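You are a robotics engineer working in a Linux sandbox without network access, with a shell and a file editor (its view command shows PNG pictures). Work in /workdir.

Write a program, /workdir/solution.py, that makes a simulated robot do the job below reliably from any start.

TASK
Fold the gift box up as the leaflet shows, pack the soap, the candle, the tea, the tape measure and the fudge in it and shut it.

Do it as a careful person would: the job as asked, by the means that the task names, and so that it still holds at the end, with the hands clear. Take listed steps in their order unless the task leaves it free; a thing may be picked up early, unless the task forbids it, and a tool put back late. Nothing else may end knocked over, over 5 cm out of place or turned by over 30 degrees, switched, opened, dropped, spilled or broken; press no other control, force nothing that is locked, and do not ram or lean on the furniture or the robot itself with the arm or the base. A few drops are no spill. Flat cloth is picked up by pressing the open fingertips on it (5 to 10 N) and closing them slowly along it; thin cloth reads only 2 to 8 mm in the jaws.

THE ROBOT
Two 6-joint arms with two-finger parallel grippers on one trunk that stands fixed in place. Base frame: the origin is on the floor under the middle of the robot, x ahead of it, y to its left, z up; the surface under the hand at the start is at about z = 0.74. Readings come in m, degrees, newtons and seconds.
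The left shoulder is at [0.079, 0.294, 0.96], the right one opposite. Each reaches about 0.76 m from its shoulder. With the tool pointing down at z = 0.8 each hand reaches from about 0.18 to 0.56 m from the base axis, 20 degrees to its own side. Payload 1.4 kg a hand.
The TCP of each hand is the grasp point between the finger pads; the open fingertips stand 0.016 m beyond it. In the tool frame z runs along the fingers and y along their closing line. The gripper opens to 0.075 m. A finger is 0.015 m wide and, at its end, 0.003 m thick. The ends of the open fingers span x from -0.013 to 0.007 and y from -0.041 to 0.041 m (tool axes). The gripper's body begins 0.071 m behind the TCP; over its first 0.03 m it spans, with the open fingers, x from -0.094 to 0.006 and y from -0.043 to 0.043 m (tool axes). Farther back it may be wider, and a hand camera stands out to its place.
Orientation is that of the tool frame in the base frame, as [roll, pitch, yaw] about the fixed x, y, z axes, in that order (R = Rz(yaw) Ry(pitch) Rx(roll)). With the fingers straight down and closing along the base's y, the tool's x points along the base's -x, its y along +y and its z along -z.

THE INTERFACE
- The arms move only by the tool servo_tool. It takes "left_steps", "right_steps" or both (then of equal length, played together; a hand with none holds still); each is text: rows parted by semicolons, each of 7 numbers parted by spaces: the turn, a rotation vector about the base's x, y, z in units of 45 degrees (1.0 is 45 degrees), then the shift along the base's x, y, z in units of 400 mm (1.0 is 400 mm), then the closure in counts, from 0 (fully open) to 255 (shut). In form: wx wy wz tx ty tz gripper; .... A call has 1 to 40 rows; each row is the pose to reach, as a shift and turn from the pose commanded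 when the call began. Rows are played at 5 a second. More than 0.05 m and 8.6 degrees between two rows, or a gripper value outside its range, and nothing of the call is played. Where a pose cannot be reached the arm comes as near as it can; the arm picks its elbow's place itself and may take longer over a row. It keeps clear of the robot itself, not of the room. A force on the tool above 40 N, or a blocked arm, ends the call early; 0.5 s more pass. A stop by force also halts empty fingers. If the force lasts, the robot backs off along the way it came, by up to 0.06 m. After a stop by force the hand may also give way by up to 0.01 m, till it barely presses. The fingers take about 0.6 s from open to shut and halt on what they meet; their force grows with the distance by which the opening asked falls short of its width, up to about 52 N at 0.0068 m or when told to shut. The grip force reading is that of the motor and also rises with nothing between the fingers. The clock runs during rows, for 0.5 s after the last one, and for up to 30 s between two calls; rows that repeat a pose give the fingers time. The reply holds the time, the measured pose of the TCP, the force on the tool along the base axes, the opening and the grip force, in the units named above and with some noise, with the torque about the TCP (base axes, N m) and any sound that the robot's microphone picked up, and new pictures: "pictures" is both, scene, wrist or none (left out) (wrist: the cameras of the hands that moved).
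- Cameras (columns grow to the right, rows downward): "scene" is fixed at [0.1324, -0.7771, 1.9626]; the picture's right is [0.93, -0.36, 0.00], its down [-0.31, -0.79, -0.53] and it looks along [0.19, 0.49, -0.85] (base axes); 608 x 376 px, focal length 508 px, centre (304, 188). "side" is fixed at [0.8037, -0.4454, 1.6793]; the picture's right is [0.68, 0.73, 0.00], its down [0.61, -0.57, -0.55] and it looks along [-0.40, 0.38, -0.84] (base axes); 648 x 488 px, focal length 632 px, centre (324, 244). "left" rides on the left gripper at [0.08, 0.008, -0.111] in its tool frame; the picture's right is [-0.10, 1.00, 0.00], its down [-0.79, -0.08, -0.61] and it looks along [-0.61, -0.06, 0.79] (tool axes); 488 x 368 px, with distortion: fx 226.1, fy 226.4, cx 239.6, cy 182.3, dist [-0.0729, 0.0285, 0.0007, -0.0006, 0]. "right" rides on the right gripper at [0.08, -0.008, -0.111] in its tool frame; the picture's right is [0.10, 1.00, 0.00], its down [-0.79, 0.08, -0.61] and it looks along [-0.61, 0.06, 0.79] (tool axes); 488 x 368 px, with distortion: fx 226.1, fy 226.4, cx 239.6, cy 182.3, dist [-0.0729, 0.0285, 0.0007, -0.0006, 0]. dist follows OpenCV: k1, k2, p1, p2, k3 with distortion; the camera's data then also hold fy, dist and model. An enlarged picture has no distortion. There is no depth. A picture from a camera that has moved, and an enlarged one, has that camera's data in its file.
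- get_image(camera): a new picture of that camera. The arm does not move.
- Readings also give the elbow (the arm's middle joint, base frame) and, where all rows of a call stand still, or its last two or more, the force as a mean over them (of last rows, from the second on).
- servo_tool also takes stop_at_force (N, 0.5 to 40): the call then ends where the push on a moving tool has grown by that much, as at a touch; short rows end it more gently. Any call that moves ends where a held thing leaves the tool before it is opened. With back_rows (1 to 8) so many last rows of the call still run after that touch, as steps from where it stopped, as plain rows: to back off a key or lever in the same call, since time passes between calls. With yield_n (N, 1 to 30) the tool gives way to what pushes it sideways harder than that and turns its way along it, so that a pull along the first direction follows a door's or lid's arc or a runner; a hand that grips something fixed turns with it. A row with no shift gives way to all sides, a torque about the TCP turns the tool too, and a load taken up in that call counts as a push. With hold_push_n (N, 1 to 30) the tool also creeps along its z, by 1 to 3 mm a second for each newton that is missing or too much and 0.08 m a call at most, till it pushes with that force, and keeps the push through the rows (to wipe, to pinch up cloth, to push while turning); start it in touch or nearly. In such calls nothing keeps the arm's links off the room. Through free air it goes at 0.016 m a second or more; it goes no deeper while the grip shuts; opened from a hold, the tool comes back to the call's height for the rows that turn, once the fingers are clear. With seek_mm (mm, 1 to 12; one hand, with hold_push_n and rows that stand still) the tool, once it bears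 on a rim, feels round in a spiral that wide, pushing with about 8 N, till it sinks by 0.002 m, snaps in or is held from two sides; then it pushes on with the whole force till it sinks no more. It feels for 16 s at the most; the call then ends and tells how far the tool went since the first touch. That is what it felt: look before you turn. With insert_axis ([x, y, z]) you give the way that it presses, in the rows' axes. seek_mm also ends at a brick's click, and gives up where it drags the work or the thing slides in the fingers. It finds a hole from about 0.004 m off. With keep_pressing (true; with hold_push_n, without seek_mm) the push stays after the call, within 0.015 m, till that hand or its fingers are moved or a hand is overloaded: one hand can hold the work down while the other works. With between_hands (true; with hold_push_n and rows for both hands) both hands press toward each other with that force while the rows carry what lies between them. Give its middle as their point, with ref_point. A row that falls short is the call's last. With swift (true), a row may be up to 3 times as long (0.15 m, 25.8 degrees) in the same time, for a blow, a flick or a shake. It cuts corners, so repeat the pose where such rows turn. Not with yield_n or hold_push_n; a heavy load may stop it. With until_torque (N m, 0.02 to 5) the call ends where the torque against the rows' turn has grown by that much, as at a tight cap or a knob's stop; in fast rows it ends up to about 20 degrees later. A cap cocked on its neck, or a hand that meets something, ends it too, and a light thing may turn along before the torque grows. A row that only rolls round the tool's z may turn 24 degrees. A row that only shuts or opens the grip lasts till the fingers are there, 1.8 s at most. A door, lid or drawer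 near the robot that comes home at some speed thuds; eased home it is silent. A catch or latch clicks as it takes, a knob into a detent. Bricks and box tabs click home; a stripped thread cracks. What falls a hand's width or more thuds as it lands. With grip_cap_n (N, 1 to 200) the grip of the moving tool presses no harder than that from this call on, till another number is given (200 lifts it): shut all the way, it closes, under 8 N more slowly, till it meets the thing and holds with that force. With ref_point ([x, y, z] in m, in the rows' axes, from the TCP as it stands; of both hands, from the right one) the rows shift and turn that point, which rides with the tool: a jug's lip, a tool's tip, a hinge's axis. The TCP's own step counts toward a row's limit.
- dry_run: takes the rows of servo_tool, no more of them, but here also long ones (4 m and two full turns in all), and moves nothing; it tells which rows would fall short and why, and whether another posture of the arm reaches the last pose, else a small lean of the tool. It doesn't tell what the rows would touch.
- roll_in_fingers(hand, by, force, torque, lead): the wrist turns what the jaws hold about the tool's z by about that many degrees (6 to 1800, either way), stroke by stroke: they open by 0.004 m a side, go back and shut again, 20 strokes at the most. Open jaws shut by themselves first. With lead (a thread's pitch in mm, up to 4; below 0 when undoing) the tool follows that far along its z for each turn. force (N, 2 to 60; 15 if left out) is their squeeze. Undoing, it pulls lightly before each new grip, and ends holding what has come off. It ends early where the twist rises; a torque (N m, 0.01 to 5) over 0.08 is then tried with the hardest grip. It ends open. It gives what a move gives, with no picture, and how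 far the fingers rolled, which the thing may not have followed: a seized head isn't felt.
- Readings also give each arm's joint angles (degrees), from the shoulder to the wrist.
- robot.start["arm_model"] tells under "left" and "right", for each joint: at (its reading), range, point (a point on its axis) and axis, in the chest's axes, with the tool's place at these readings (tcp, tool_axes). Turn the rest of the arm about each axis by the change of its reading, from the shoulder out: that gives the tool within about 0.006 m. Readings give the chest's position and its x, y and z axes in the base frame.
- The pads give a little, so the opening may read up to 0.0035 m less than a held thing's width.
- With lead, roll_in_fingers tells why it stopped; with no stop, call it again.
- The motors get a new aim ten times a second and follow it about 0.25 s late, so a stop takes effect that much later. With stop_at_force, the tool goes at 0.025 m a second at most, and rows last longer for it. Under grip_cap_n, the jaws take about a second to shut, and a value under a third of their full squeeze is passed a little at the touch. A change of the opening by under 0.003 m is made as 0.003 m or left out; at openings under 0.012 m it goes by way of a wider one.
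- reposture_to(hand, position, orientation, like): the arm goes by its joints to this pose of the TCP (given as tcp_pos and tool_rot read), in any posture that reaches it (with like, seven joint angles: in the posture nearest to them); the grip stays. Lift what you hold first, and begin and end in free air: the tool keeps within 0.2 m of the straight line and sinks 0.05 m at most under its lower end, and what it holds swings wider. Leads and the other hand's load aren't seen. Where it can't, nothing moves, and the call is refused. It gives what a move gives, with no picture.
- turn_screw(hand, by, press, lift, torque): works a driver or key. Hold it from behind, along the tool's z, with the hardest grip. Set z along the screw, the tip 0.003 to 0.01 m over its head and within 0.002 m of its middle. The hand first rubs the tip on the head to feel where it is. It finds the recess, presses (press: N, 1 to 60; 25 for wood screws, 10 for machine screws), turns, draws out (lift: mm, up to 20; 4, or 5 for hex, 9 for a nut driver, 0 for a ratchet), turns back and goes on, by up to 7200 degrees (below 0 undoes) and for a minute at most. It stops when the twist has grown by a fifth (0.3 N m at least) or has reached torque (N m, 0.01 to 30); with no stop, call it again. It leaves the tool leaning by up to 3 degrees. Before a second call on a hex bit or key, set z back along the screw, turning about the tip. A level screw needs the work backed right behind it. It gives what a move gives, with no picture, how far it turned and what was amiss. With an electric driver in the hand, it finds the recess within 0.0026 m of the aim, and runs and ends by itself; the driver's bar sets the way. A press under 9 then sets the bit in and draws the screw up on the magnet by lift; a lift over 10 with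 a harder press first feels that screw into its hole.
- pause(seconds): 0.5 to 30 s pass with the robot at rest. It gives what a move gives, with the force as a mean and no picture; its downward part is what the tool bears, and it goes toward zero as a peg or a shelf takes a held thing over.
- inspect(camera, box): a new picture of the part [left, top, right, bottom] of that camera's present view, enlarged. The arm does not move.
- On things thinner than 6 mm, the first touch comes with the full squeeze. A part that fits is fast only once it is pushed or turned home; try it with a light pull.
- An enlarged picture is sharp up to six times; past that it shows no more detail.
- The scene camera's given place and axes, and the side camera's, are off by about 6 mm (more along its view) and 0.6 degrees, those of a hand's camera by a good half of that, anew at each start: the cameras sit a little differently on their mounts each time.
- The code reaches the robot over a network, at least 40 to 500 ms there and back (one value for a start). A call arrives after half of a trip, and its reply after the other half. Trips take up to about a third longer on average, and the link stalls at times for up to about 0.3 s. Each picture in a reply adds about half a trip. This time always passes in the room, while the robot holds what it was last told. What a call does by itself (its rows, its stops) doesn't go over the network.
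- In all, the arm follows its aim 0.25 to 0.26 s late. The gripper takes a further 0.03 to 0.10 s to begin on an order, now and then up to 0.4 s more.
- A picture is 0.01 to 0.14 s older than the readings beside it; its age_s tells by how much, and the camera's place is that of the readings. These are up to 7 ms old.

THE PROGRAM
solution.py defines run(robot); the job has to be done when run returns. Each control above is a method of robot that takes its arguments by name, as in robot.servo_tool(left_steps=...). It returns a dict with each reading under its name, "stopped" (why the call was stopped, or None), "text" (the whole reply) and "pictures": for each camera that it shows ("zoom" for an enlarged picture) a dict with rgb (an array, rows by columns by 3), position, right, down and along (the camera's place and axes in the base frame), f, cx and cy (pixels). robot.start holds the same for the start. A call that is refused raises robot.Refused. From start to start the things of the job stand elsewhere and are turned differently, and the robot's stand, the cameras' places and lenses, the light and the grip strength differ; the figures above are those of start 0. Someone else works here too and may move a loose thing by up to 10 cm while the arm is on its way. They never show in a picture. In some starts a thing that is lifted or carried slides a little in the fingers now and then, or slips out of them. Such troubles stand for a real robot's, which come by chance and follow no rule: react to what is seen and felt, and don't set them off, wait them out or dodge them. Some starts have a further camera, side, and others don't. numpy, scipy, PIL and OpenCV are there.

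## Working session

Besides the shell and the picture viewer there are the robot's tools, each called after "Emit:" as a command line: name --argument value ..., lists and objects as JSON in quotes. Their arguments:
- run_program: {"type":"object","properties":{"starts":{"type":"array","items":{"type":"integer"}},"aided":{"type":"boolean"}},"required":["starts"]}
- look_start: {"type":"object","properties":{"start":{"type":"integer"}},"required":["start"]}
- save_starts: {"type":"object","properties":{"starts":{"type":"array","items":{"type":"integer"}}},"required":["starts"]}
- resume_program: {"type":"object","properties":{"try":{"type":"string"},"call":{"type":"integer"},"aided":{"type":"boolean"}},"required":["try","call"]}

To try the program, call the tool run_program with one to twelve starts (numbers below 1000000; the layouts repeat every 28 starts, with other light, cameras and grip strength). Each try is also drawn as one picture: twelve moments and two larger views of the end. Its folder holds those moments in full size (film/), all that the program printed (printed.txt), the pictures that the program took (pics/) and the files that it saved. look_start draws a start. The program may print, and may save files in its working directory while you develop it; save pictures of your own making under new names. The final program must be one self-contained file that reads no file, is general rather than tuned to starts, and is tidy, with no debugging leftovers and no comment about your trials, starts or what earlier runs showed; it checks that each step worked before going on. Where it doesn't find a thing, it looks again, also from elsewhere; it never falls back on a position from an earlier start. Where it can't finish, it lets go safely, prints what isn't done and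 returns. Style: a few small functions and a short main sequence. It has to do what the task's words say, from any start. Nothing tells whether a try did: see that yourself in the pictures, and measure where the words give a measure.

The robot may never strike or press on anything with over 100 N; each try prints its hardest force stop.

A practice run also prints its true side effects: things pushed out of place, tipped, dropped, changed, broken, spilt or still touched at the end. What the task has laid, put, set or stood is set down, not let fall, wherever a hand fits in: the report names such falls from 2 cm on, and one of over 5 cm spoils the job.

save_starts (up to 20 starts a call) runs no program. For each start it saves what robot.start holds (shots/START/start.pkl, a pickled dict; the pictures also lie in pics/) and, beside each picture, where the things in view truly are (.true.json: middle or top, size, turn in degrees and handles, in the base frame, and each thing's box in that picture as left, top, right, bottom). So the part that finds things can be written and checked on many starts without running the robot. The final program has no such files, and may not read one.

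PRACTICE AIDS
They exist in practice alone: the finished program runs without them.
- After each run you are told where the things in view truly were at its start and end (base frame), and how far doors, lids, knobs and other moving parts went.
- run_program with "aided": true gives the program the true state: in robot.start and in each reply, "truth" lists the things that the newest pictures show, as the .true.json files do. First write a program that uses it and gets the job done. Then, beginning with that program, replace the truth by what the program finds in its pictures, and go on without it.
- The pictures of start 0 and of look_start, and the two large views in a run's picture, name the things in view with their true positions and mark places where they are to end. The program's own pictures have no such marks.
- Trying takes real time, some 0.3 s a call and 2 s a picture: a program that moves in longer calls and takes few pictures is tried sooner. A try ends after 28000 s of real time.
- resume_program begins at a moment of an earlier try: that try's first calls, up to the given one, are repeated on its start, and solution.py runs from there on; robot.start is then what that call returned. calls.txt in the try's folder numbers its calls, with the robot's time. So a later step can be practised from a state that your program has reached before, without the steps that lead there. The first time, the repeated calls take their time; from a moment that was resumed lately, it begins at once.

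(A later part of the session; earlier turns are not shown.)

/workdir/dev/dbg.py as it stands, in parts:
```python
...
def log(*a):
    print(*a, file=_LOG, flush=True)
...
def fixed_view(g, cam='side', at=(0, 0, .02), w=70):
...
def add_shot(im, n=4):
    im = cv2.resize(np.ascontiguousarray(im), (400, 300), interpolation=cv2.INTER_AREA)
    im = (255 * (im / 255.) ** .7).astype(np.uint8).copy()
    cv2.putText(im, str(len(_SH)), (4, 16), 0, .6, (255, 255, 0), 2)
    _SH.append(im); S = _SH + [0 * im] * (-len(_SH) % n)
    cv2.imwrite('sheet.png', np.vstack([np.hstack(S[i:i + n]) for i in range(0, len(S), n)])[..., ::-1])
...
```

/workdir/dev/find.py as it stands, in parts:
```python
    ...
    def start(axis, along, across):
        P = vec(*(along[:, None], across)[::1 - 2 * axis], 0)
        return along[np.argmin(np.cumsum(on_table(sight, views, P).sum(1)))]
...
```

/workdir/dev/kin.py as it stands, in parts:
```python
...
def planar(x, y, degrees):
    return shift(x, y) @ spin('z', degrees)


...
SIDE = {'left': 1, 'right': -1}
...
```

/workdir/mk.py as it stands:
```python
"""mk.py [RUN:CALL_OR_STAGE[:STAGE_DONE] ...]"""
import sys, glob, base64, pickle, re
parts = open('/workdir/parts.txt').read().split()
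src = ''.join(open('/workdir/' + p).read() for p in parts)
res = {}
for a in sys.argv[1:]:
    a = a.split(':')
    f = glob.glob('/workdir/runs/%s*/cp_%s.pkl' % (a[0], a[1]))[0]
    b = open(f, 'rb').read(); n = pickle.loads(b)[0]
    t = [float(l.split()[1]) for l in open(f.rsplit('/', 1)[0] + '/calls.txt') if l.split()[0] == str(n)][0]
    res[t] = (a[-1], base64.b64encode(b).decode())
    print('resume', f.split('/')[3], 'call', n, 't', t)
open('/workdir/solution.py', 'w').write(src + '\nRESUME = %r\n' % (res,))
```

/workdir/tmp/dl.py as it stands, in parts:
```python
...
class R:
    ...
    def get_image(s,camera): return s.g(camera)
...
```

```bash
cd /workdir; cat dev/dbg.py; cat tmp/o.sh tmp/sum.sh tmp/lg.sh; ls runs | tail -30
```

```text
import pickle, base64, time
np.set_printoptions(precision=4, suppress=True, linewidth=170)
_LOG = open('out.txt', 'w')
_N = [0]
def log(*a):
    print(*a, file=_LOG, flush=True)
def box_pose(truth):
    b = {t['name']: t for t in truth}
    if 'gift box' not in b: return None
    c, yaw = np.array(b['gift box']['centre']), b['gift box']['yaw']
    if 'gift box lid' in b and 'centre' in b['gift box lid']:
        d = np.array(b['gift box lid']['centre']) - c
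        y2 = np.degrees(np.arctan2(d[1], d[0])) - 90
        if norm(d[:2]) > .2 and abs(wrap(y2 - yaw)) < .8: yaw = y2
    return planar(*c[:2], yaw)
def short(n):
    return ''.join(w[0] for w in n.split()).upper() if n not in ('lid',) else 'LID'
def true_angles(r):
    return {short(t['name'][9:]): round(t['now'], 1) for t in r.get('truth', []) if 'now' in t}
def cal8(g):
    x = np.array([0.01322, 0.00102, -0.00486, 0.0014, -0.02191, 0.00088, -0.01167, 0.00363, 0.00643, 0.0281, 0.00969, -0.00982, -0.00143, -0.00138, -0.01006, -0.0001, 0.00406, 0.00419, -0.01617, 0.00846, 0.00167, 0.05641, 0.02362, 0.02681, -0.0016, -0.00121, 0.00245, -0.00284, 0.00526, 0.0042])
    for h, k in (('left', 6), ('right', 18)):
        a = g.arms[h]
        a.stand = pose((0, 0, .22)) @ twist(x[:6]) @ pose((0, 0, -.96)); a.offset = x[k:k + 6]; a.goal = a.tip()
I_ = lambda v: ','.join('%.0f' % x for x in v)
_A = {}
def changed(g):
    new = {k: v for k, v in true_angles(g.now).items() if abs(v - _A.get(k, 0)) > .7}
    _A.update(new)
    return ' '.join('%s=%.1f' % kv for kv in sorted(new.items()))
def note(g, tag=''):
    B = g.box
    log('[%d %.0fs]' % (_N[0], g.now['time_s']), tag, changed(g),
        *['| %s %s d %s F %s w %.1f f %.0f' % (h[0], I_((inv(B) @ a.tip())[:3, 3] * 1000), I_(B[:3, :3].T @ (a.tip() - a.goal)[:3, 3] * 1000), I_(B[:3, :3].T @ g.now[h + '_wrist_force']),
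          g.now[h + '_grip_width'] * 1000, g.now[h + '_grasp_force']) for h, a in g.arms.items() if a.goal[2, 3] < .06])
_SH = []
def closeup(g, h, w=60, c=(240, 160)):
    z = g.robot.inspect(camera=h, box=[c[0] - w, c[1] - w * 3 // 4, c[0] + w, c[1] + w * 3 // 4])
    add_shot(z['pictures']['zoom']['rgb'][::-1, ::-1])
def fixed_view(g, cam='side', at=(0, 0, .02), w=70):
    if not hasattr(g, '_fv'):
        try: g._fv = cam, g.robot.get_image(camera=cam)['pictures'][cam]
        except g.robot.Refused: g._fv = 'scene', g.robot.get_image(camera='scene')['pictures']['scene']
    cam, p = g._fv
    X = np.array([p['right'], p['down'], p['along']]) @ (apply(g.box, at) + (0, 0, .74) - p['position'])
    c = (p['cx'] + p['f'] * X[0] / X[2], p['cy'] + p['f'] * X[1] / X[2])
    z = g.robot.inspect(camera=cam, box=[int(v) for v in (c[0] - w, c[1] - w * 3 // 4, c[0] + w, c[1] + w * 3 // 4)])
    add_shot(z['pictures']['zoom']['rgb']); return z
def add_shot(im, n=4):
    im = cv2.resize(np.ascontiguousarray(im), (400, 300), interpolation=cv2.INTER_AREA)
    im = (255 * (im / 255.) ** .7).astype(np.uint8).copy()
    cv2.putText(im, str(len(_SH)), (4, 16), 0, .6, (255, 255, 0), 2)
    _SH.append(im); S = _SH + [0 * im] * (-len(_SH) % n)
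    cv2.imwrite('sheet.png', np.vstack([np.hstack(S[i:i + n]) for i in range(0, len(S), n)])[..., ::-1])
class Counted:
    def __init__(self, robot):
        self.robot, self.start, self.Refused = robot, robot.start, robot.Refused
    def __getattr__(self, name):
        def call(**k):
            _N[0] += 1
            r = self.last = getattr(self.robot, name)(**k)
            for l in r.get('text', '').split('\n'):
                if not l.startswith(('time_s', 'left_', 'right_', 'chest', 'left joints', 'right joints', 'truth', 'stops so far')) and l.strip() and name in ('servo_tool', 'pause'): log('  NOTE', _N[0], l.replace('the force on the tool passed its limit', 'LIMIT').replace('(the readings are from after the stop); the commanded pose is now the measured one', '')[:160], *[r[h + '_wrist_force'] for h in SIDE if r['stopped']])
            return r
        return call
def checkpoint(g, name, say=1):
    d = {k: v for k, v in g.__dict__.items() if k not in ('robot', 'now', 'arms', 'pics', 'sight', 'scene')}
    d['_sight'] = g.sight.__dict__; d['_scene'] = {k: getattr(g.scene, k) for k in ('camera', 'q', 'given', 'lens', 'dist', 'size')} if hasattr(g, 'scene') else None
    pickle.dump((_N[0], d, {h: a.__dict__ for h, a in g.arms.items()}), open('cp_%s.pkl' % name, 'wb'))
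    if say: log('CHECKPOINT', name, _N[0])
def restore(g, blob):
    _N[0], d, arms = pickle.loads(base64.b64decode(blob))
    g.sight.__dict__.update(d.pop('_sight')); g.scene = View.__new__(View); g.scene.__dict__.update(d.pop('_scene')); g.__dict__.update({'mishaps': 0, 'aside': {h: s * np.radians(60) for h, s in SIDE.items()}, **d})
    g.angles = {k: float(v) for k, v in g.angles.items()}
    for h, a in arms.items(): g.arms[h].__dict__.update(a if 'way' in a else dict(a, way=np.sign(a['lead']), lead=np.sign(a['lead'])))
def stages(robot, steps):
    r = Counted(robot)
    if RESUME and 'left_joint angles' not in r.start: r.start = r.pause(seconds=.5); extra = 1
    else: extra = 0
    if not RESUME: g = Job(r)
    else:
        g = Job.__new__(Job); Rig.__init__(g, r); g.sight = Sight.__new__(Sight)
        done, blob = RESUME[min(RESUME, key=lambda t: abs(t + .7 * extra - r.start['time_s']))]
        restore(g, blob); _N[0] += extra; steps = steps[[n for n, _ in steps].index(done) + 1:]
    try:
        for name, step in steps:
            step(g); checkpoint(g, name)
    except Trouble as e:
        log('TROUBLE', e)
    except Exception:
        import traceback; log(traceback.format_exc())
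_V = []
def keep_view(job, view, shot):
    r = job.robot.last; _V.append(r.get('truth', []))
    d = dict(n=_N[0], camera=view.camera, shot={k: v for k, v in shot.items() if k != 'rgb'}, png=cv2.imencode('.png', shot['rgb'])[1], gains=job.gains[view.camera], q=view.q, truth=r.get('truth'),
             x=job.sight.x.copy(), P=job.sight.P.copy(), angles=dict(job.angles), box=getattr(job, 'box', None), mounts=job.sight.mounts,
             read={h: joints(h, job.now) for h in SIDE}, rawq={h: a.q for h, a in job.arms.items()}, way={h: a.way for h, a in job.arms.items()}, time=job.now['time_s'], tag=_TAG[0], things=dict(job.things), D=getattr(job, 'D', None))
    with open('views.pkl', 'ab') as f: pickle.dump(d, f)
_TAG = [None]
FALLBACK = True
_look_at_box, _look_for, _survey = look_at_box, look_for, survey
def survey(job):
    _survey(job)
    t = box_pose(_V[-1])
    if t is not None: job.D = job.box @ inv(t)
    log('time', job.now['time_s'], 'edge %.3f' % job.edge, I_(np.array(job.ends) * 1000), 'box', I_(job.box[:2, 3] * 1000), '%.0f' % heading(job.box))
def look_at_box(job, hand, turned=(), slid=.008):
    _TAG[0] = (hand, list(turned), slid); before = job.box; t0 = time.process_time()
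    _look_at_box(job, hand, turned, slid); _TAG[0] = None
    truth = _V[-2] + _V[-1]; t = box_pose(truth); M = inv(before) @ job.box
    s = '[%d %.0fs %.1f] look moved %s fits %d/%d%s' % (_N[0], job.now['time_s'], time.process_time() - t0, I_(np.r_[M[:2, 3] * 1000, heading(M)]), *job.sight.counts.sum(1), '' if job.seen else ' UNSURE')
    A = true_angles({'truth': truth})
    if t is None or not hasattr(job, 'D'):
        s += ' ' + ' '.join('%s=%.0f' % (n, job.angles[n]) for n in NAMES if n in turned or abs(job.angles[n] - _A.get(n, 0)) > 3); _A.update(job.angles)
    else:
        E = inv(job.D @ t) @ job.box; s += ' err %s,%.1f' % (I_(E[:2, 3] * 1000), heading(E))
        if norm(E[:2, 3]) > .007 or abs(heading(E)) > 2.5:
            s += ' BOXWRONG'
            if FALLBACK: job.box = job.D @ t
        if 'IW' in A and 'WT' in A: A['IW'] = A['WT'] = (A['IW'] + A['WT']) / 2
        for n, a in A.items():
            e = job.angles[n] - a; bad = abs(e) > (3 if n in ('IW', 'WT') else 6)
            if n != 'WT' and (n in turned or abs(e) > 3 or abs(a - _A.get(n, 0)) > 2): s += ' %s=%.1f(%+.1f)%s' % (n, a, e, '!' * int(bad)); _A[n] = a
            if bad and FALLBACK: job.angles[n] = float(a)
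    log(s); checkpoint(job, str(_N[0]), 0)
def look_for(job, name, hand):
    _TAG[0] = name; before = job.things[name]
    seen = _look_for(job, name, hand); _TAG[0] = None
    t = [t for t in _V[-1] if t['name'] == name]; M = inv(before) @ job.things[name]
    s = '[%d %.0fs] %s moved %s' % (_N[0], job.now['time_s'], name, I_(np.r_[M[:2, 3] * 1000, heading(M)]))
    if t and hasattr(job, 'D'):
        E = inv(job.D @ planar(*t[0]['centre'][:2], t[0]['yaw'])) @ job.things[name]; s += ' err %s z %.0f' % (I_(np.r_[E[:2, 3] * 1000, wrap(heading(E), THINGS[name].alike)]), t[0]['centre'][2] * 1000)
    log(s)
    return seen
ALL = [('survey', survey), ('clear', clear_table), ('sides', lambda j: fold_up(j, 'LS', 'RS')), ('ears', fold_ears), ('front', lock_front), ('wings', lambda j: fold_up(j, 'LF', 'LLW', 'RLW')), ('pack', pack_all), ('shut', shut_lid)]
#!/bin/bash
# o.sh RUN [width] [sed range]
sed -n "${3:-1,\$}p" /workdir/runs/$1*/out.txt | sed 's/ w 0.0 f [0-9]*//g; s/look moved/LK/; s/inside/in/; s/ fits / /; s/\[\([0-9]*\) [0-9]*s[ 0-9.]*\]/\1/; s/; the commanded pose is now the measured one//; s/  */ /g' | cut -c1-${2:-200}
#!/bin/bash
for d in $(ls -d /workdir/runs/$1*); do f=$d/out.txt
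echo "${d##*/}: $(grep CHECKPOINT $f | awk '{printf "%s@%s ", $2, $3}') stops $(grep -c 'LIMIT' $f) wrong $(grep -c 'BOXWRONG' $f)/$(grep -c '!' $f)/$(grep -c UNSURE $f) of $(grep -c 'look moved' $f) | $(grep 'TROUBLE\|Error' $f | tail -1 | cut -c1-90)"; done
#!/bin/bash
# lg.sh RUN FROM_STAGE [width]
sed -n "/CHECKPOINT $2/,\$p" /workdir/runs/$1*/out.txt | sed 's/ w 0.0 f [0-9]*//g; s/look moved/LK/; s/inside/in/; s/ fits / /; s/\[\([0-9]*\) [0-9]*s[ 0-9.]*\]/\1/; s/  */ /g' | grep -v '^ File\|^trying' | awk '/ LK |^spot|^drag|^lead|CHECK|TROUBLE/{if (l!="") print l; l=""; print; next} {l=l " ;" $0} END {print l}' | cut -c1-${3:-260}
069_start4
069_start5
069_start6
069_start7
069_start8
069_start9
070_start8
071_start9
072_start8
073_start5
074_start0
074_start1
074_start10
074_start12
074_start2
074_start3
074_start5
074_start7
074_start8
074_start9
075_start0
075_start1
075_start2
075_start3
075_start4
075_start5
075_start6
075_start7
076_start1
077_start1
```

```bash
cd /workdir; ls runs | grep -E '^05[3-9]'; echo; tmp/o.sh 056 220 | tail -40; echo; tmp/o.sh 057 220 | tail; echo ---- 076; tmp/o.sh 076 220 | head -24
```

```text
053_start8
054_start8
055_start8
056_start8
057_start8
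058_start8
059_start8

385 pressed RLW in 12 to 42 lean 30 | box 0,0,0 | r 120,244,-2 d 13,2,-3 F -1,-1,23 w 74.9 f 0
 NOTE 386 stopped in row 2 (right hand): the force on the tool passed its limit at 40 N (the readings are from after the stop)
trying again: stopped in row 2 (right hand): the force on the tool passed its limit at 40 N (the readings are from after the stop)
388 look | box -0,-1,0 | r 117,244,69 d 4,-1,-2 F 0,-1,-2 w 74.6 f 0
394 pressed RLW in 12 to 43 lean 30 | box 0,0,0 | r 120,241,-4 d 12,-1,-5 F -1,2,27 w 74.2 f 0
396 top | box 1,1,0 | r 89,242,8 d -2,0,-9 F 1,1,21 w 34.2 f 0
399 look | box 1,1,0 | r 84,242,88 d 1,-0,-1 F 1,0,-1 w 74.9 f 0
405 pressed RLW in 12 to 42 lean 30 | box 0,0,0 | r 120,243,-5 d 13,1,-6 F -4,-1,27 w 74.6 f 0
 NOTE 406 stopped in row 3 (right hand): the force on the tool passed its limit at 40 N (the readings are from after the stop)
trying again: stopped in row 3 (right hand): the force on the tool passed its limit at 40 N (the readings are from after the stop)
408 look RLW=1.3 | box -2,-4,2 | r 117,243,67 d 5,-1,-4 F 0,-0,-2 w 74.9 f 0
414 pressed RLW in 12 to 43 lean 30 | box 0,0,0 | r 123,240,-5 d 15,-2,-7 F 1,1,27 w 74.9 f 0
416 top RLW=0.6 | box 0,1,-1 | r 90,242,8 d -1,-0,-9 F 0,-0,22 w 35.5 f 0
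419 look | box 0,1,-1 | r 84,242,85 d 2,0,-3 F -1,0,-2 w 73.3 f 0
425 pressed RLW in 12 to 43 lean 30 | box -0,-1,-0 | r 123,239,-5 d 15,-3,-6 F 1,1,26 w 73.3 f 0
427 top | box -1,0,-0 | r 92,241,8 d 1,-1,-9 F 1,-0,20 w 35.2 f 0
430 look | box -1,0,-0 | r 85,243,90 d 2,1,1 F -1,-1,-1 w 74.9 f 0
436 pressed RLW in 12 to 42 lean 30 | box 0,0,-0 | r 118,241,-3 d 11,-1,-4 F -4,2,25 w 74.2 f 0
438 top | box 2,0,-0 | r 92,242,8 d 1,0,-9 F 1,-0,18 w 34.9 f 0
441 look | box 2,0,-0 | r 84,241,91 d 2,-1,2 F 0,0,-0 w 73.3 f 0
447 pressed RLW in 12 to 42 lean 30 | box -1,0,-0 | r 119,240,-3 d 12,-2,-4 F -1,2,24 w 73.3 f 0
449 top | box 0,0,-0 | r 89,242,7 d -3,-0,-9 F 1,0,21 w 33.3 f 0
452 look | box 0,0,-0 | r 84,241,86 d 1,-1,-2 F 0,0,-1 w 74.9 f 0
458 pressed RLW in 12 to 43 lean 30 | box 0,0,-0 | r 119,240,-3 d 12,-2,-4 F 1,2,26 w 74.9 f 0
460 top | box 0,1,-1 | r 89,241,8 d -2,-1,-9 F 1,0,20 w 35.8 f 0
463 look | box 0,1,-1 | r 85,241,89 d 3,-1,0 F 0,-1,-0 w 74.9 f 0
469 pressed RLW in 12 to 43 lean 30 | box 0,0,0 | r 120,242,-5 d 12,-0,-6 F -1,1,27 w 74.6 f 0
471 top | box 1,-0,0 | r 89,243,8 d -3,1,-9 F 2,1,21 w 35.8 f 0
474 look | box 1,-0,0 | r 84,240,87 d 2,-2,-2 F 1,1,-2 w 74.6 f 0
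480 pressed RLW in 12 to 43 lean 30 | box 0,0,0 | r 127,240,-5 d 20,-2,-6 F 3,1,30 w 74.6 f 0
trying again: the finger missed the edge
483 look | box 0,0,0 | r 103,240,69 d 6,-2,-3 F 0,1,-1 w 55.4 f 0
489 pressed RLW in 12 to 43 lean 30 | box 0,0,0 | r 119,241,-3 d 11,-1,-4 F -4,1,24 w 74.9 f 0
491 top RLW=6.5 | box 1,-0,0 | r 92,241,8 d 0,-1,-9 F 2,0,20 w 35.8 f 0
494 look | box 1,-0,0 | r 85,241,90 d 2,-1,1 F 1,0,-1 w 74.9 f 0
500 pressed RLW in 12 to 42 lean 29 | box 0,0,0 | r 120,241,1 d 12,-1,-4 F 1,3,26 w 74.6 f 0
502 top RLW=33.9 | box 0,1,0 | r 98,242,9 d 7,-0,-7 F 3,0,20 w 36.8 f 11
505 look RLW=9.8 | box -1,0,1 | r 89,241,90 d 6,-1,1 F 1,0,-1 w 74.9 f 0
TROUBLE the RLW does not stay up
505 | box 0,0,-0 | r 94,239,90 d 6,-1,1 F 1,0,-1 w 74.9 f 0

547 top LLW=34.7 | box -2,-1,0 | r -101,209,17 d -10,-3,0 F -4,1,15 w 37.8 f 10
550 look LLW=12.5 | box -0,-2,0 | r -86,199,88 d -3,-4,-1 F -0,-0,-1 w 74.9 f 0
555 pressed LLW in 29 to 79 lean 38 | box 0,0,0 | r -88,215,4 d 3,3,1 F -2,-1,25 w 74.6 f 0
557 top LLW=69.0 | box 0,0,-1 | r -79,211,23 d -5,-1,2 F -4,0,15 w 49.6 f 0
560 look LLW=33.6 | box 0,0,-1 | r -59,205,93 d 0,2,-0 F -0,1,-1 w 74.9 f 0
565 pressed LLW in 34 to 118 lean 30 LLW=32.3 | box 1,-0,-0 | r -79,215,4 d 7,3,1 F 1,-1,27 w 74.9 f 0
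567 top LLW=123.8 | box 1,-0,-0 | r -60,212,14 d 2,0,2 F -1,-0,16 w 29.4 f 2
570 look LLW=65.2 | box 0,0,-0 | r -61,207,88 d -0,3,-1 F -0,1,-1 w 74.6 f 0
TROUBLE the LLW does not stay up
570 | box 0,0,-0 | r -61,207,88 d -0,3,-1 F -0,1,-1 w 74.6 f 0
---- 076
360 pin at [(0, 0.035, 0)]: [5.011 0.049] 
366 lifted FW=90.1 IW=14.3 LBE=87.0 LFE=90.0 RBE=90.8 RFE=89.9 RS=83.0 WT=5.6 | r 1,28,9 d 1,-7,6 F 1,3,22
369 let go FW=44.7 IW=9.9 LFE=87.5 LS=81.9 WT=1.4 | r 2,28,9 d 2,-7,6 F 1,3,22
371 rolled FW=91.7 IW=27.3 LFE=104.1 RFE=102.9 WT=54.9 | l 2,-78,54 d 2,5,-5 F 1,1,6 w 49.3 f 1 | r 1,28,9 d 1,-7,6 F 1,2,23
373 rolling IW=34.4 RS=84.4 WT=58.3 | l 1,-77,48 d 1,6,-4 F 2,-0,7 w 46.8 f 1 | r 1,28,9 d 1,-7,6 F 1,2,22
374 rolling IW=46.5 LFE=102.7 RFE=101.6 WT=53.8 | l 2,-75,46 d 2,4,2 F 2,-1,9 w 44.1 f 1 | r 1,28,9 d 1,-7,6 F 1,2,22
375 rolling FW=90.6 IW=69.0 LFE=94.0 RFE=93.7 RS=86.2 WT=60.2 | l 4,-78,29 d 4,0,-5 F 1,-3,5 w 38.6 f 2 | r 1,28,9 d 1,-7,6 F 1,3,23
 NOTE 376 stopped in row 5 (left hand): the held thing left the tool [0.2, -0.1, 0.3] [-0.3, -2.3, 5.9]
376 rolling FW=87.8 IW=86.1 LFE=89.4 RFE=89.4 WT=59.5 | l 2,-80,13 d 0,0,0 F -0,0,0 w 35.3 f 3 | r 3,30,5 d 0,0,0 F 0,2,6
377 rolling IW=92.8 WT=58.5 | l 3,-82,12 d 3,-3,-5 F 3,-5,4 w 31.3 f 3 | r 2,27,9 d 2,-8,6 F 2,2,21
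 NOTE 378 stopped in row 5 (left hand): the held thing left the tool [-0.5, -0.2, 0.9] [-0.4, -2.8, 5.9]
378 rolling FW=88.9 IW=102.5 RS=87.1 | l 1,-85,8 d 0,0,0 F 1,0,1 w 23.5 f 3 | r 3,31,4 d 0,0,0 F 0,3,6
379 rolling FW=90.4 IW=118.0 RS=88.0 WT=61.6 | l 2,-93,7 d 2,-5,-4 F 3,-7,0 w 8.4 f 32 | r 2,28,9 d 2,-7,6 F -0,-1,17
380 rolling | l 2,-93,7 d 2,-5,-4 F 3,-7,-0 w 8.4 f 33 | r 2,28,9 d 2,-7,6 F -0,0,16
381 rolling | l 2,-92,9 d 2,-5,-2 F 1,-5,9 w 8.6 f 32 | r 1,28,9 d 1,-7,6 F -1,-1,17
382 rolling | l 3,-92,8 d 3,-5,-3 F 2,-7,11 w 8.6 f 32 | r 1,28,9 d 1,-7,6 F 0,-0,17
386 LK -3,-2,-0 210/2 err -1,0,-0.6 IW=52.2(+1.4) FW=52.0(-4.5) RS=83.2(-1.8)
387 pin at [(0, 0.035, 0)]: [5.264 0.063] IW=69.4 LFE=87.5
392 rolled FW=40.0 IW=75.9 LFE=97.9 RFE=111.1 WT=49.6 | l 3,-89,63 d 3,-12,16 F 1,-7,7 w 75.0 f 0 | r 0,33,8 d 0,-2,5 F 2,4,25
394 rolling FW=52.0 IW=69.8 LFE=88.3 RFE=89.5 WT=34.8 | l -4,-41,82 d -4,25,30 F 2,-1,0 w 75.0 f 0 | r 0,33,8 d 0,-2,5 F 2,2,26
395 rolling FW=-0.1 IW=84.0 LFE=87.5 | l -1,-91,30 d -1,-12,-14 F 1,0,3 w 43.9 f 0 | r 0,33,8 d 0,-2,5 F 2,4,25
396 rolling FW=14.3 IW=69.1 WT=34.0 | l 4,-75,19 d 4,4,-15 F 2,-2,1 w 40.7 f 0 | r 0,33,9 d 0,-2,6 F 2,3,25
397 rolling FW=15.7 LFE=94.5 | l -0,-68,10 d -0,11,-14 F 3,-2,1 w 34.9 f 0 | r 0,33,9 d 0,-2,6 F 3,3,27
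398 rolling LFE=99.1 | l -2,-65,8 d -2,14,-9 F 2,-2,2 w 31.9 f 0 | r 0,33,9 d 0,-2,6 F 2,3,25
```

```bash
cd /workdir; tmp/o.sh 077 220 | head -24; grep -n "def rolling" -A14 runs/056*/solution.py 2>/dev/null | head -40; ls runs/056*/ | head -20; ls old tmp | head -80
```

```text
360 pin at [(0, 0.035, 0)]: [4.966 0.049] 
366 lifted FW=90.1 IW=14.5 LBE=87.0 LFE=90.0 RBE=90.8 RFE=89.9 RS=83.0 WT=5.8 | r 1,28,9 d 1,-7,6 F 1,1,22
367 let go FW=45.0 IW=9.9 LFE=87.5 LS=81.9 WT=1.4 | r 2,28,9 d 2,-7,6 F 1,3,22
369 rolled FW=92.5 IW=25.2 LFE=106.9 RFE=110.2 WT=31.6 | r 2,28,9 d 2,-7,6 F 1,2,22
370 rolling LFE=104.4 RFE=108.1 WT=46.8 | r 2,28,9 d 2,-7,6 F 1,2,23
371 rolling FW=89.6 IW=30.4 LFE=98.6 RFE=95.7 WT=54.2 | r 2,28,9 d 2,-7,6 F -0,2,22
372 rolling FW=85.4 IW=60.7 LFE=91.2 RFE=88.8 RS=84.5 | l 2,-89,40 d 2,2,-12 F 2,3,5 w 55.4 f 3 | r 2,28,9 d 2,-7,6 F 0,1,22
373 rolling FW=87.9 IW=90.1 LFE=89.3 RS=85.3 WT=49.9 | l 2,-96,29 d 2,-6,-17 F 2,2,4 w 55.2 f 2 | r 2,28,9 d 2,-7,6 F 0,2,22
374 rolling IW=91.7 | l 3,-83,20 d 3,-3,-19 F 2,1,3 w 43.7 f 1 | r 2,28,9 d 2,-7,6 F 1,1,20
375 rolling IW=94.0 WT=46.5 | l 3,-78,14 d 3,-1,-15 F 2,-3,3 w 38.4 f 2 | r 2,28,8 d 2,-7,5 F 0,2,22
376 rolling IW=100.5 WT=45.8 | l 4,-80,10 d 4,-2,-12 F 2,-4,4 w 34.4 f 3 | r 2,28,8 d 2,-7,5 F 1,3,22
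 NOTE 377 stopped in row 2 (left hand): the held thing left the tool [0.3, -0.4, 1.0] [-0.6, -2.1, 4.8]
377 rolling FW=88.7 IW=103.8 RS=86.0 | l 3,-81,6 d 0,0,0 F -0,0,1 w 31.9 f 3 | r 4,30,4 d 0,0,0 F 1,2,5
378 rolling IW=110.8 RFE=89.5 WT=47.2 | l 4,-83,7 d 4,-2,-5 F 0,-4,5 w 25.4 f 7 | r 1,28,9 d 1,-7,6 F 1,0,17
379 rolling FW=90.6 IW=122.1 LFE=90.0 RS=87.6 WT=57.1 | l 3,-93,4 d 3,-6,-6 F 3,-6,-2 w 8.6 f 28 | r 1,27,9 d 1,-8,6 F 1,-0,18
380 rolling IW=120.7 WT=58.7 | l 2,-93,5 d 2,-5,-6 F 3,-5,-2 w 8.6 f 28 | r 2,27,9 d 2,-8,6 F 1,1,18
381 rolling | l 3,-92,6 d 3,-5,-4 F 2,-6,9 w 8.6 f 28 | r 2,28,9 d 2,-7,6 F 2,0,18
382 rolling IW=119.9 WT=59.5 | l 5,-93,7 d 5,-5,-3 F 2,-5,18 w 8.6 f 28 | r 1,28,9 d 1,-7,6 F 1,-0,17
386 LK -3,-3,-0 209/1 err -2,0,-0.6 IW=51.5(+1.4) FW=51.6(-4.2) LFE=87.5(+2.5) RBE=90.7(+3.0) RS=83.2(-1.8)
387 pin at [(0, 0.035, 0)]: [5.264 0.063] IW=70.3
392 rolled FW=90.8 LFE=93.7 RFE=93.0 WT=32.2 | l -2,-67,51 d -2,3,1 F -0,-4,-3 w 75.0 f 1 | r -1,33,8 d -1,-2,5 F 2,4,25
393 rolling FW=27.9 IW=88.5 LFE=87.6 RFE=89.3 WT=36.5 | l 5,-120,22 d 5,-31,-24 F 2,-0,2 w 55.0 f 0 | r -1,33,8 d -1,-2,5 F 1,2,25
394 rolling FW=48.7 IW=70.9 WT=32.0 | l 7,-101,16 d 7,-21,-23 F 3,-4,2 w 43.9 f 15 | r -1,33,8 d -1,-2,5 F 2,4,26
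395 rolling FW=53.1 WT=28.8 | l 8,-100,17 d 8,-23,-12 F 3,-6,6 w 43.5 f 13 | r -1,33,8 d -1,-2,5 F 2,3,25
887:    def rolling(self, B):
888-        """Midway the front wall has to lean out, or it stands between the sides and these keep the ears too high."""
889-        keys = [(90, 22, 8, 0), (90, 44, 8, 0), (90, 65, 8, 0), (84, 80, 8, -2), (80, 95, 8, -2), (80, 110, 8, 0),
890-                (80, 125, 8, 3), (82, 140, 8, 6), (85, 150, 8, 9), (87, 160, 7, 10)]
891-        keys = [key for key in keys if key[1] > self.fold]
892-        if self.fold < 85:
893-            keys = [(wall, self.fold, press, 0) for wall, press in zip(np.linspace(self.wall - 18, 90, 4), (0, 0, 2, 3))] + keys
894-            rows = [self.wiping(B, *keys[0])]
895-        else:
896-            rows = [self.by_outer(B, .032 * unit(wall) + CARD / 2 * unit(wall - 90), -30, WIDE, force * unit(wall + 90))
897-                    for wall, force in np.linspace((self.wall - 15, 0), (80, 7), 10)]
898-            keys = keys[:1] + keys
899-        rows = [(shift(z=z) @ rows[0][0], *rows[0][1:]) for z in (.06, .04, .02)] + rows
900-        return rows + [self.wiping(B, *key) for a, b in zip(keys, keys[1:]) for key in np.linspace(a, b, 5)[1:]]
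901-
calls.txt
cp_345.pkl
cp_357.pkl
cp_368.pkl
cp_379.pkl
cp_388.pkl
cp_399.pkl
cp_408.pkl
cp_419.pkl
cp_430.pkl
cp_441.pkl
cp_452.pkl
cp_463.pkl
cp_474.pkl
cp_483.pkl
cp_494.pkl
cp_505.pkl
cp_LF.pkl
cp_front.pkl
film
old:
box.py
dbg.py
fake.py
fold_grasp.py
kin.py
model0.py
rig.py
rig0.py

tmp:
a.png
a.py
blk.py
c1.py
cal.py
cal2.py
cal_005_start36.pkl
cal_005_start8.pkl
d1.py
d5.py
dl.py
dry.py
dry2.pkl
dry2.py
dry3.py
dry4.py
e.py
e_all.py
e_main.py
e_pinch.py
e_pinch2.py
ed.py
far.py
fr.py
geo.py
kin0.py
lay.py
lay1.txt
lay2.py
lg.sh
lib.py
m.png
map.py
map2.py
o.sh
occ.py
ortho.py
ortho2.py
out.txt
p1.py
scenes0.png
scenes1.png
scenes2.png
sim.py
simall.sh
smoke.py
st.py
sum.sh
t.py
t1.py
t2.py
t3.py
t4.py
t5.py
t6.py
v1.py
v2.py
v3.py
vl.py
```

```bash
cd /workdir; tmp/o.sh 056 230 | head -24;  echo; sed -n 860,886p runs/056*/solution.py; sed -n 902,960p runs/056*/solution.py
```

```text
322 pin at [(0, 0.035, 0)]: [5.264 0.054] | box 0,0,0
332 rolling FW=80.8 IW=18.3 LBE=82.1 LFE=89.1 LS=89.9 RBE=82.3 RFE=90.8 RS=90.2 WT=90.1 | box 0,0,0 | l -1,-86,40 d -1,-3,-12 F 1,1,5 w 47.4 f 2 | r 4,37,-1 d 4,2,-4 F -0,0,20
333 rolling IW=19.2 RFE=89.9 | box 0,0,0 | l 1,-84,41 d 1,-4,-3 F 3,-1,9 w 44.5 f 1 | r 4,37,-1 d 4,2,-4 F -1,0,19
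334 rolling FW=89.4 IW=33.6 WT=96.6 | box 0,0,0 | l -1,-74,22 d -1,5,-13 F 1,-1,3 w 41.3 f 0 | r 4,37,-1 d 4,2,-4 F -1,-0,20
335 rolling IW=46.0 WT=97.6 | box 0,0,0 | l -1,-75,15 d -1,4,-9 F 2,-3,6 w 35.2 f 2 | r 4,37,-1 d 4,2,-4 F 0,1,20
 NOTE 336 stopped in row 5 (left hand): the held thing left the tool
336 rolling IW=55.4 | box 0,0,0 | l 0,-77,10 d 0,0,0 F 0,0,0 w 30.1 f 3 | r 2,35,3 d 0,0,0 F 1,2,6
 NOTE 337 stopped in row 2 (left hand): the held thing left the tool
337 rolling IW=58.6 | box 0,0,0 | l 0,-78,10 d 0,0,0 F 1,1,-0 w 27.8 f 3 | r 3,35,4 d 0,0,0 F 0,3,4
338 rolling IW=71.3 LS=89.2 RS=89.2 WT=90.5 | box 0,1,0 | l -1,-79,11 d -1,9,0 F 3,-6,-1 w 22.4 f 25 | r 4,37,-1 d 4,2,-4 F 1,1,19
339 rolling IW=108.9 LS=88.4 RS=88.4 WT=71.3 | box 0,1,0 | l -1,-84,11 d -1,3,1 F 1,-5,1 w 8.6 f 44 | r 4,37,-1 d 4,2,-4 F 1,1,20
340 rolling | box 0,1,0 | l -1,-85,13 d -1,3,2 F 2,-5,-6 w 8.6 f 44 | r 5,37,-1 d 5,2,-4 F 1,2,21
341 rolling | box 0,1,0 | l -2,-85,9 d -2,3,-2 F -3,-5,17 w 8.6 f 44 | r 4,37,-1 d 4,2,-4 F 0,2,20
342 rolling IW=108.1 WT=72.1 | box 0,1,0 | l -2,-85,8 d -2,2,-2 F -1,-5,17 w 9.0 f 23 | r 4,37,-1 d 4,2,-4 F 0,3,20
345 look IW=103.4 WT=75.5 | box 0,1,0 | l -5,-84,73 d -5,4,3 F 0,1,-0 w 30.4 f 0 | r -1,35,70 d -1,-0,-0 F 0,-0,-0
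CHECKPOINT front 345
352 pressed LF in 12 to 42 lean 30 | box 0,0,0 | r 7,339,-5 d 7,-0,-6 F -1,-4,24 w 74.2 f 0
354 top LF=36.9 | box -0,3,0 | r 6,330,8 d 6,7,-9 F -1,4,20 w 37.1 f 8
357 look LF=15.2 | box 0,0,0 | r 3,316,85 d 3,1,-4 F -0,0,-2 w 73.6 f 0
363 pressed LF in 29 to 82 lean 38 | box 0,0,0 | r 5,323,-5 d 5,0,-8 F -2,1,25 w 73.6 f 0
365 top LF=79.7 | box 0,0,0 | r 2,305,12 d 2,-0,-9 F 2,1,22 w 47.7 f 0
368 look LF=39.4 | box 0,0,0 | r -1,293,91 d -1,3,-2 F 1,-1,-2 w 74.9 f 0
374 pressed LF in 36 to 158 lean 38 | box 0,0,0 | r 6,315,-3 d 6,-0,-6 F -1,2,25 w 74.6 f 0
376 top LF=162.2 | box 0,0,0 | r 4,278,1 d 4,-6,-9 F 1,4,24 w 11.8 f 0


    def __init__(self, job, flip, slant):
        super().__init__(job, 'FW', 0, flip, slant)
        self.wall, self.fold = (job.angles['FW'], min(tilt(job, 'IW'), 130)) if job.angles['FW'] > 30 else (48, 10)

    def by_outer(self, B, outer, lean, opening, force=(0, 0, 0)):
        return self.jaws(B, outer - opening * unit(lean), lean, opening, (outer, force))

    def lifting(self, B):
        """The outer finger slips under the flap's edge and carries it up."""
        rows = [self.by_outer(B, vec(0, self.REACH + .014, z), -35, .05) for z in (.06, .04, .025, .012, .006, .002)]
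        rows += [self.by_outer(B, vec(0, self.REACH + y, 0), -35, .05, (0, -2, -3)) for y in np.arange(.014, -.009, -.0025)]
        for angle in np.arange(2, 89, 3.5):
            radius, lean, opening, thrust = (np.interp(angle, (0, 40, 88), v) for v in ((.096, .086, .084), (-35, -30, -15), (.05, .04, .03), (4, 2, 0)))
            rows.append(self.by_outer(B, radius * unit(angle), lean, opening, 3 * min(1, angle / 12) * unit(angle + 90) - thrust * unit(angle)))
        return rows + rows[-1:] * 2 + [self.by_outer(B, radius * unit(angle), -15, .03) for radius, angle in ((.09, 70), (.1, 55), (.12, 50), (.14, 50))]

    def wiping(self, B, wall, fold, press, inward):
        """The inner finger wipes the inner wall down, while the outer one backs the front wall."""
        out, along = unit(wall - 90), np.interp(fold, (110, 150), (.037, .043))
        inner = WIDTH['FW'] * unit(wall) + WIDTH['WT'] * unit(wall + fold / 2) + along * unit(wall + fold) + CARD / 2 * unit(wall + fold - 90)
        inner = inner + vec(0, np.interp(fold, (70, 110), (.003, 0)), 0)
        lean = np.interp(fold, (90, 150), (-20, -5))
        opening = .055 if fold < 75 or wall < 78 else (np.interp(fold, (75, 105), (.012, CARD / 2)) - inner @ out) / (unit(lean) @ out)
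        wipe = press * (unit(wall + 90 + fold) + np.interp(fold, (110, 125), (0, .6)) * unit(wall + fold))
        return self.jaws(B, inner, lean, opening, (inner, wipe), (inner + opening * unit(lean), -inward * out))

    def seating(self, B, downward):
        T, _, push = self.by_outer(B, vec(0, CARD / 2, .009), 0, .011, (0, -4, -downward))
        return [(T, 0, push)] * 6


def front_steps(job):
    ways = []
    for flip, slant in itertools.product((1, -1), (-15, 0, 15)):
        front = Front(job, flip, slant)
        rows = front.rolling(np.eye(4))[::-1] + front.lifting(np.eye(4)) * (job.angles['FW'] <= 30)
        keys = [row[0] for row in rows[::6]]
        ways.append(Way(job.front, np.array(keys), .05, abs(slant) * .2, [(0, -.085, 0), (0, -.21, 0)], [8], front=front))
    holds = []
    for yaw, slant in itertools.product((0, 90, 180, 270), (-15, 0, 15)):
        T = shift(0, .035, CARD) @ spin('y', slant) @ spin('x', -26) @ spin('z', yaw) @ DOWN
        holds.append(Way(OTHER[job.front], np.array([T, shift(z=.07) @ T]), 0, abs(slant) * .1, [(0, .035, 0)], [18]))
    return [ways, holds]


def roll_front(job, way):
    hand, other = way.hand, job.arms[OTHER[way.hand]]
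    lifting, rolling = way.front.lifting(job.box), way.front.rolling(job.box)
    rest(job, hand)
    pin(job, front_steps(job)[1], hand, np.array([row[0] for row in lifting + rolling]), 18)
    pinned = (other.goal, other.width, other.push)
    if job.angles['FW'] <= 30:
        travel(job, hand, lifting[0][0], lifting[0][1], height=.06)
        job.play(hand, lifting)
    travel(job, hand, rolling[0][0], rolling[0][1], height=.08)
    job.play(hand, rolling[:-24], grip_cap_n=14)
    parts = [(rolling[k:][:4] + [rolling[k + 3]], 14) for k in range(-24, 0, 4)]
    for rows, cap in parts + [(way.front.seating(job.box, downward), cap) for downward, cap in ((0, 30), (0, 200), (-8, 200), (15, 200), (15, 20))]:
        with contextlib.suppress(Slipped):
            job.play_together({hand: rows, other.hand: [pinned] * len(rows)}, grip_cap_n=cap, pictures='wrist')
        note(job, 'rolling')
    back_off(job, hand, .03)
    back_off(job, other.hand)


def lock_front(job):
    for _ in range(2):
        if job.angles['FW'] <= 30:
            fold_up(job, 'IW')
        way = arrange(job, lambda: front_steps(job))[0]
        with attempt(job, way.hand):
            roll_front(job, way)
        if tilt(job, 'IW') > 165:
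            return
    raise Trouble('the inner wall does not click in')


# ---------------------------------------------------------------- moving the things

LOW_HOLD = .007


def grips(name, slants, skews=(0,), shifts=(0,)):
    """Fingertip poses in a thing's frame, across its narrow side, and how much each is worth less."""
    turn, slant, skew, back = (a.ravel() for a in np.meshgrid(np.arange(0, 360, THINGS[name].alike), slants, skews, shifts))
```

```bash
cd /workdir; grep -l -i "click" runs/*/out.txt; for r in $(grep -l -i "click" runs/*/out.txt); do echo "== $r"; grep -i -B4 -A5 "click" $r | cut -c1-200 | head -24; done
```

```text
runs/052_start8/out.txt
runs/055_start8/out.txt
runs/057_start8/out.txt
runs/064_start8/out.txt
runs/076_start1/out.txt
== runs/052_start8/out.txt
[350 843s] rolling FW=91 IW=83 LFE=97 LS=86 RFE=96 WT=38 | box 0,0,0 | l -0,-74,42 d -0,5,17 F -0,-7,10 w 29.8 f 7 | r 5,37,-2 d 5,2,-5 F -1,1,22 w 0.0 f 40
[353 846s] rolling IW=109 LFE=91 RFE=91 RS=87 WT=52 | box 0,0,0 | l 2,-80,33 d 2,7,15 F -4,-6,14 w 14.7 f 20 | r 5,37,-2 d 5,2,-5 F -0,1,21 w 0.0 f 40
[356 848s] squeezed IW=121 LFE=90 LS=88 RFE=90 WT=58 | box 1,-0,0 | l 3,-83,32 d 3,4,14 F -4,-3,13 w 8.3 f 54 | r 5,37,-2 d 5,2,-5 F -1,0,21 w 0.0 f 40
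[361 855s] look FW=59 IW=72 LFE=85 LS=84 RFE=83 RS=81 WT=32 | box 1,-0,0 | l -0,-90,69 d -0,-3,-1 F -1,0,-1 w 30.4 f 0 | r -3,34,75 d -3,-1,5 F 0,-0,-1 w 0.0 f 40
TROUBLE the inner wall does not click in
[361 855s]   | box 0,0,0 | l -1,-90,69 d -0,-3,-1 F -1,0,-1 w 30.4 f 0 | r -4,34,75 d -3,-1,5 F 0,-0,-1 w 0.0 f 40
== runs/055_start8/out.txt
[382 952s] rolling FW=42.2 IW=11.3 WT=43.2 | box -3,52,0 | l -3,-70,27 d -3,19,9 F 2,-3,3 w 10.9 f 8 | r 14,27,29 d 14,-8,26 F -0,-1,1 w 0.0 f 40
[383 954s] seating FW=32.9 IW=12.4 WT=55.6 | box -3,52,0 | l -4,-74,21 d -4,14,7 F -0,-5,13 w 12.5 f 16 | r 15,27,29 d 15,-8,26 F 0,-0,0 w 0.0 f 40
[384 956s] seating FW=31.1 IW=10.8 WT=59.2 | box -3,53,0 | l -4,-74,20 d -4,14,7 F -2,-4,13 w 12.2 f 28 | r 15,27,28 d 15,-8,25 F 1,-1,0 w 0.0 f 40
[387 962s] look FW=17.6 IW=19.1 WT=54.9 | box -1,50,1 | l -1,-86,71 d -1,2,1 F 0,-0,-1 w 29.8 f 0 | r -56,-4,150 d -56,-39,80 F -0,-0,-1 w 0.0 f 40
TROUBLE the inner wall does not click in
[387 962s]   | box 0,0,0 | l -3,-136,71 d -1,2,1 F 0,-0,-1 w 29.8 f 0 | r -56,-53,150 d -57,-38,80 F -0,-0,-1 w 0.0 f 40
== runs/057_start8/out.txt
  NOTE 351 heard: click, click
[352 878s] on top FW=89.5 IW=93.9 LBE=82.1 LFE=89.6 LS=88.9 RBE=82.3 RFE=89.6 RS=88.9 WT=85.2 | box 0,0,0 | l -0,-86,52 d -0,1,0 F 0,1,19 w 0.0 f 37
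 [-60.3, 0.1, 0.0, 94.4, 54.5, 90.7, -0.3]
right_elbow: [0.07, -0.3181, 1.2241]
left joints allow a turn about the tool's z of: [80.0, -160.0]
chest position: [-0.0003, -0.0002, 0.9599]
== runs/064_start8/out.txt
[353 986s] rolling  | box -13,-7,-5 | l -7,-66,13 d -7,21,3 F 2,-1,0 w 0.0 f 29 | r -2,43,6 d -2,8,3 F 3,-1,25 w 0.0 f 40
[354 988s] rolling  | box -13,-7,-6 | l -4,-69,4 d -4,19,-6 F -0,-1,4 w 0.0 f 29 | r -2,43,6 d -2,8,3 F 3,-1,24 w 0.0 f 40
[355 990s] rolling  | box -13,-7,-5 | l -4,-69,4 d -4,19,-6 F 0,-1,5 w 0.0 f 29 | r -2,43,6 d -2,8,3 F 3,-1,26 w 0.0 f 40
[358 996s] look LBE=80.6 RFE=82.0 | box -13,-7,-6 | l -1,-88,72 d -1,0,2 F 1,1,-0 w 30.1 f 0 | r -2,32,76 d -2,-3,6 F -1,-2,-0 w 0.0 f 40
TROUBLE the inner wall does not click in
[358 996s]   | box 0,0,-0 | l 20,-79,72 d -1,-0,2 F 1,1,-0 w 30.1 f 0 | r 7,41,76 d -1,-3,6 F -1,-2,-0 w 0.0 f 40
== runs/076_start1/out.txt
[401 962s] rolling  | l -4,-70,13 d -4,17,2 F 2,-2,0 w 0.2 f 14 | r -0,33,9 d -0,-2,6 F 1,3,26 w 0.0 f 39
[402 963s] rolling LFE=115.7 | l 3,-68,5 d 3,20,-5 F 3,-2,6 w 0.4 f 15 | r -0,33,8 d -0,-2,5 F 1,3,27 w 0.0 f 40
[403 965s] rolling  | l 3,-68,5 d 3,20,-5 F 4,-1,8 w 0.4 f 15 | r -0,33,8 d -0,-2,5 F 1,3,26 w 0.0 f 39
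[407 970s 0.4] look moved -2,-5,0 fits 270/4 err -1,-1,0.5 IW=51.5(-0.8) LFE=87.5(-1.8) FW=15.8(+0.0)
TROUBLE the inner wall does not click in
```

```bash
cd /workdir; cat > tmp/e.py <<'EOF'


def run(robot):
    r = robot.get_image(camera='scene')
    log([(t['name'], t.get('now')) for t in r['truth']])
    g = type('G', (), {})(); g.robot = robot
    log(robot.start.keys(), list(robot.start['pictures']))
    c = [t for t in r['truth'] if t['name'] == 'gift box'][0]
    g.box = planar(*c['centre'][:2], c['yaw'])
    fixed_view(g, at=(0, -.08, .03), w=50)
    fixed_view(g, at=(-.06, -.088, .04), w=22)
    fixed_view(g, at=(.06, -.088, .04), w=22)
    del g._fv
    fixed_view(g, 'scene', at=(0, -.08, .03), w=50)
    for h in SIDE:
        add_shot(robot.get_image(camera=h)['pictures'][h]['rgb'])
EOF
python3 mk.py
```

```text
(no output)
```

Emit:
resume_program --try "077_start1" --call 382 --aided true

```text
start 1: the program ran to its end; ended at 923 s after 9 calls; force stops 0; side effects: gift box is still touched; gift box front is still touched; gift box inner is still touched; picture: runs/078_start1/film.png
truly, at the start (base frame, m): gift box middle [0.38, 0.093, 0.741], turned 156.0 degrees; soap middle [0.312, 0.461, 0.75], turned 132.0 degrees; gift box inside top [0.379, 0.091, 0.743], turned 156.0 degrees; candle middle [0.427, 0.374, 0.75], turned 95.0 degrees; tea middle [0.545, 0.331, 0.75], turned 177.0 degrees; tape measure middle [0.326, -0.393, 0.749], turned -90.0 degrees; fudge middle [0.54, -0.351, 0.75], turned 144.0 degrees; gift box right side middle [0.279, 0.138, 0.741], turned to 0.0 degrees (shut 90.0, open 0.0); gift box right front ear middle [0.326, 0.245, 0.741], turned to -0.0 degrees (shut 90.0, open 0.0); gift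 box right back ear middle [0.232, 0.032, 0.741], turned to 0.0 degrees (shut 90.0, open 0.0); gift box front wall middle [0.427, 0.199, 0.741], turned to -0.0 degrees (shut 90.0, open 0.0); gift box wall top middle [0.439, 0.225, 0.741], turned to -0.0 degrees (shut 90.0, open 0.0); gift box inner wall middle [0.45, 0.25, 0.741], turned to 0.0 degrees (shut 90.0, open 0.0); gift box back wall middle [0.333, -0.013, 0.741], turned to -0.0 degrees (shut 90.0, open 0.0); gift box left side middle [0.482, 0.048, 0.741], turned to 0.0 degrees (shut 90.0, open 0.0); gift box left front ear middle [0.529, 0.155, 0.741], turned to -0.0 degrees (shut 90.0, open 0.0)
truly, at the end (base frame, m): gift box middle [0.375, 0.019, 0.741], turned -179.0 degrees; soap middle [0.262, 0.556, 0.75], turned -120.0 degrees; gift box inside top [0.375, 0.018, 0.743], turned -179.0 degrees; candle middle [0.353, 0.557, 0.75], turned -168.0 degrees; tea middle [0.46, 0.561, 0.75], turned -149.0 degrees; tape measure middle [0.275, -0.553, 0.749], turned -59.0 degrees; fudge middle [0.385, -0.556, 0.75], turned 151.0 degrees; gift box front wall middle [0.374, 0.111, 0.766], turned to 90.5 degrees (shut 90.0, open 0.0); gift box inner wall middle [0.374, 0.104, 0.77], turned to 119.7 degrees (shut 90.0, open 0.0); gift box wall top middle [0.374, 0.107, 0.792], turned to 59.7 degrees (shut 90.0, open 0.0); gift box right front ear middle [0.316, 0.107, 0.767], turned to 90.0 degrees (shut 90.0, open 0.0); gift box left front ear middle [0.432, 0.108, 0.767], turned to 90.0 degrees (shut 90.0, open 0.0); gift box right back ear middle [0.316, -0.069, 0.767], turned to 90.7 degrees (shut 90.0, open 0.0); gift box back wall middle [0.376, -0.097, 0.741], turned to 0.1 degrees (shut 90.0, open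 0.0); gift box left back ear middle [0.436, -0.07, 0.767], turned to 87.0 degrees (shut 90.0, open 0.0); gift box right side middle [0.287, 0.018, 0.766], turned to 87.9 degrees (shut 90.0, open 0.0)
truly, parts that move: gift box right side turns from 90 (shut) to 0 (open) degrees: 0 at the start, 0 to 87.9 on the way, 87.9 at the end; gift box right front ear turns from 90 (shut) to 0 (open) degrees: -0 at the start, -0 to 110.2 on the way, 90 at the end; gift box right back ear turns from 90 (shut) to 0 (open) degrees: 0 at the start, 0 to 90.8 on the way, 90.7 at the end; gift box front wall turns from 90 (shut) to 0 (open) degrees: -0 at the start, -0 to 92.5 on the way, 90.5 at the end; gift box wall top turns from 90 (shut) to 0 (open) degrees: -0 at the start, -0 to 59.7 on the way, 59.7 at the end; gift box inner wall turns from 90 (shut) to 0 (open) degrees: 0 at the start, 0 to 122.1 on the way, 119.7 at the end; gift box back wall turns from 90 (shut) to 0 (open) degrees: -0 at the start, -0.1 to 0.1 on the way, 0.1 at the end; gift box left side turns from 90 (shut) to 0 (open) degrees: 0 at the start, 0 to 87.9 on the way, 87.9 at the end
```

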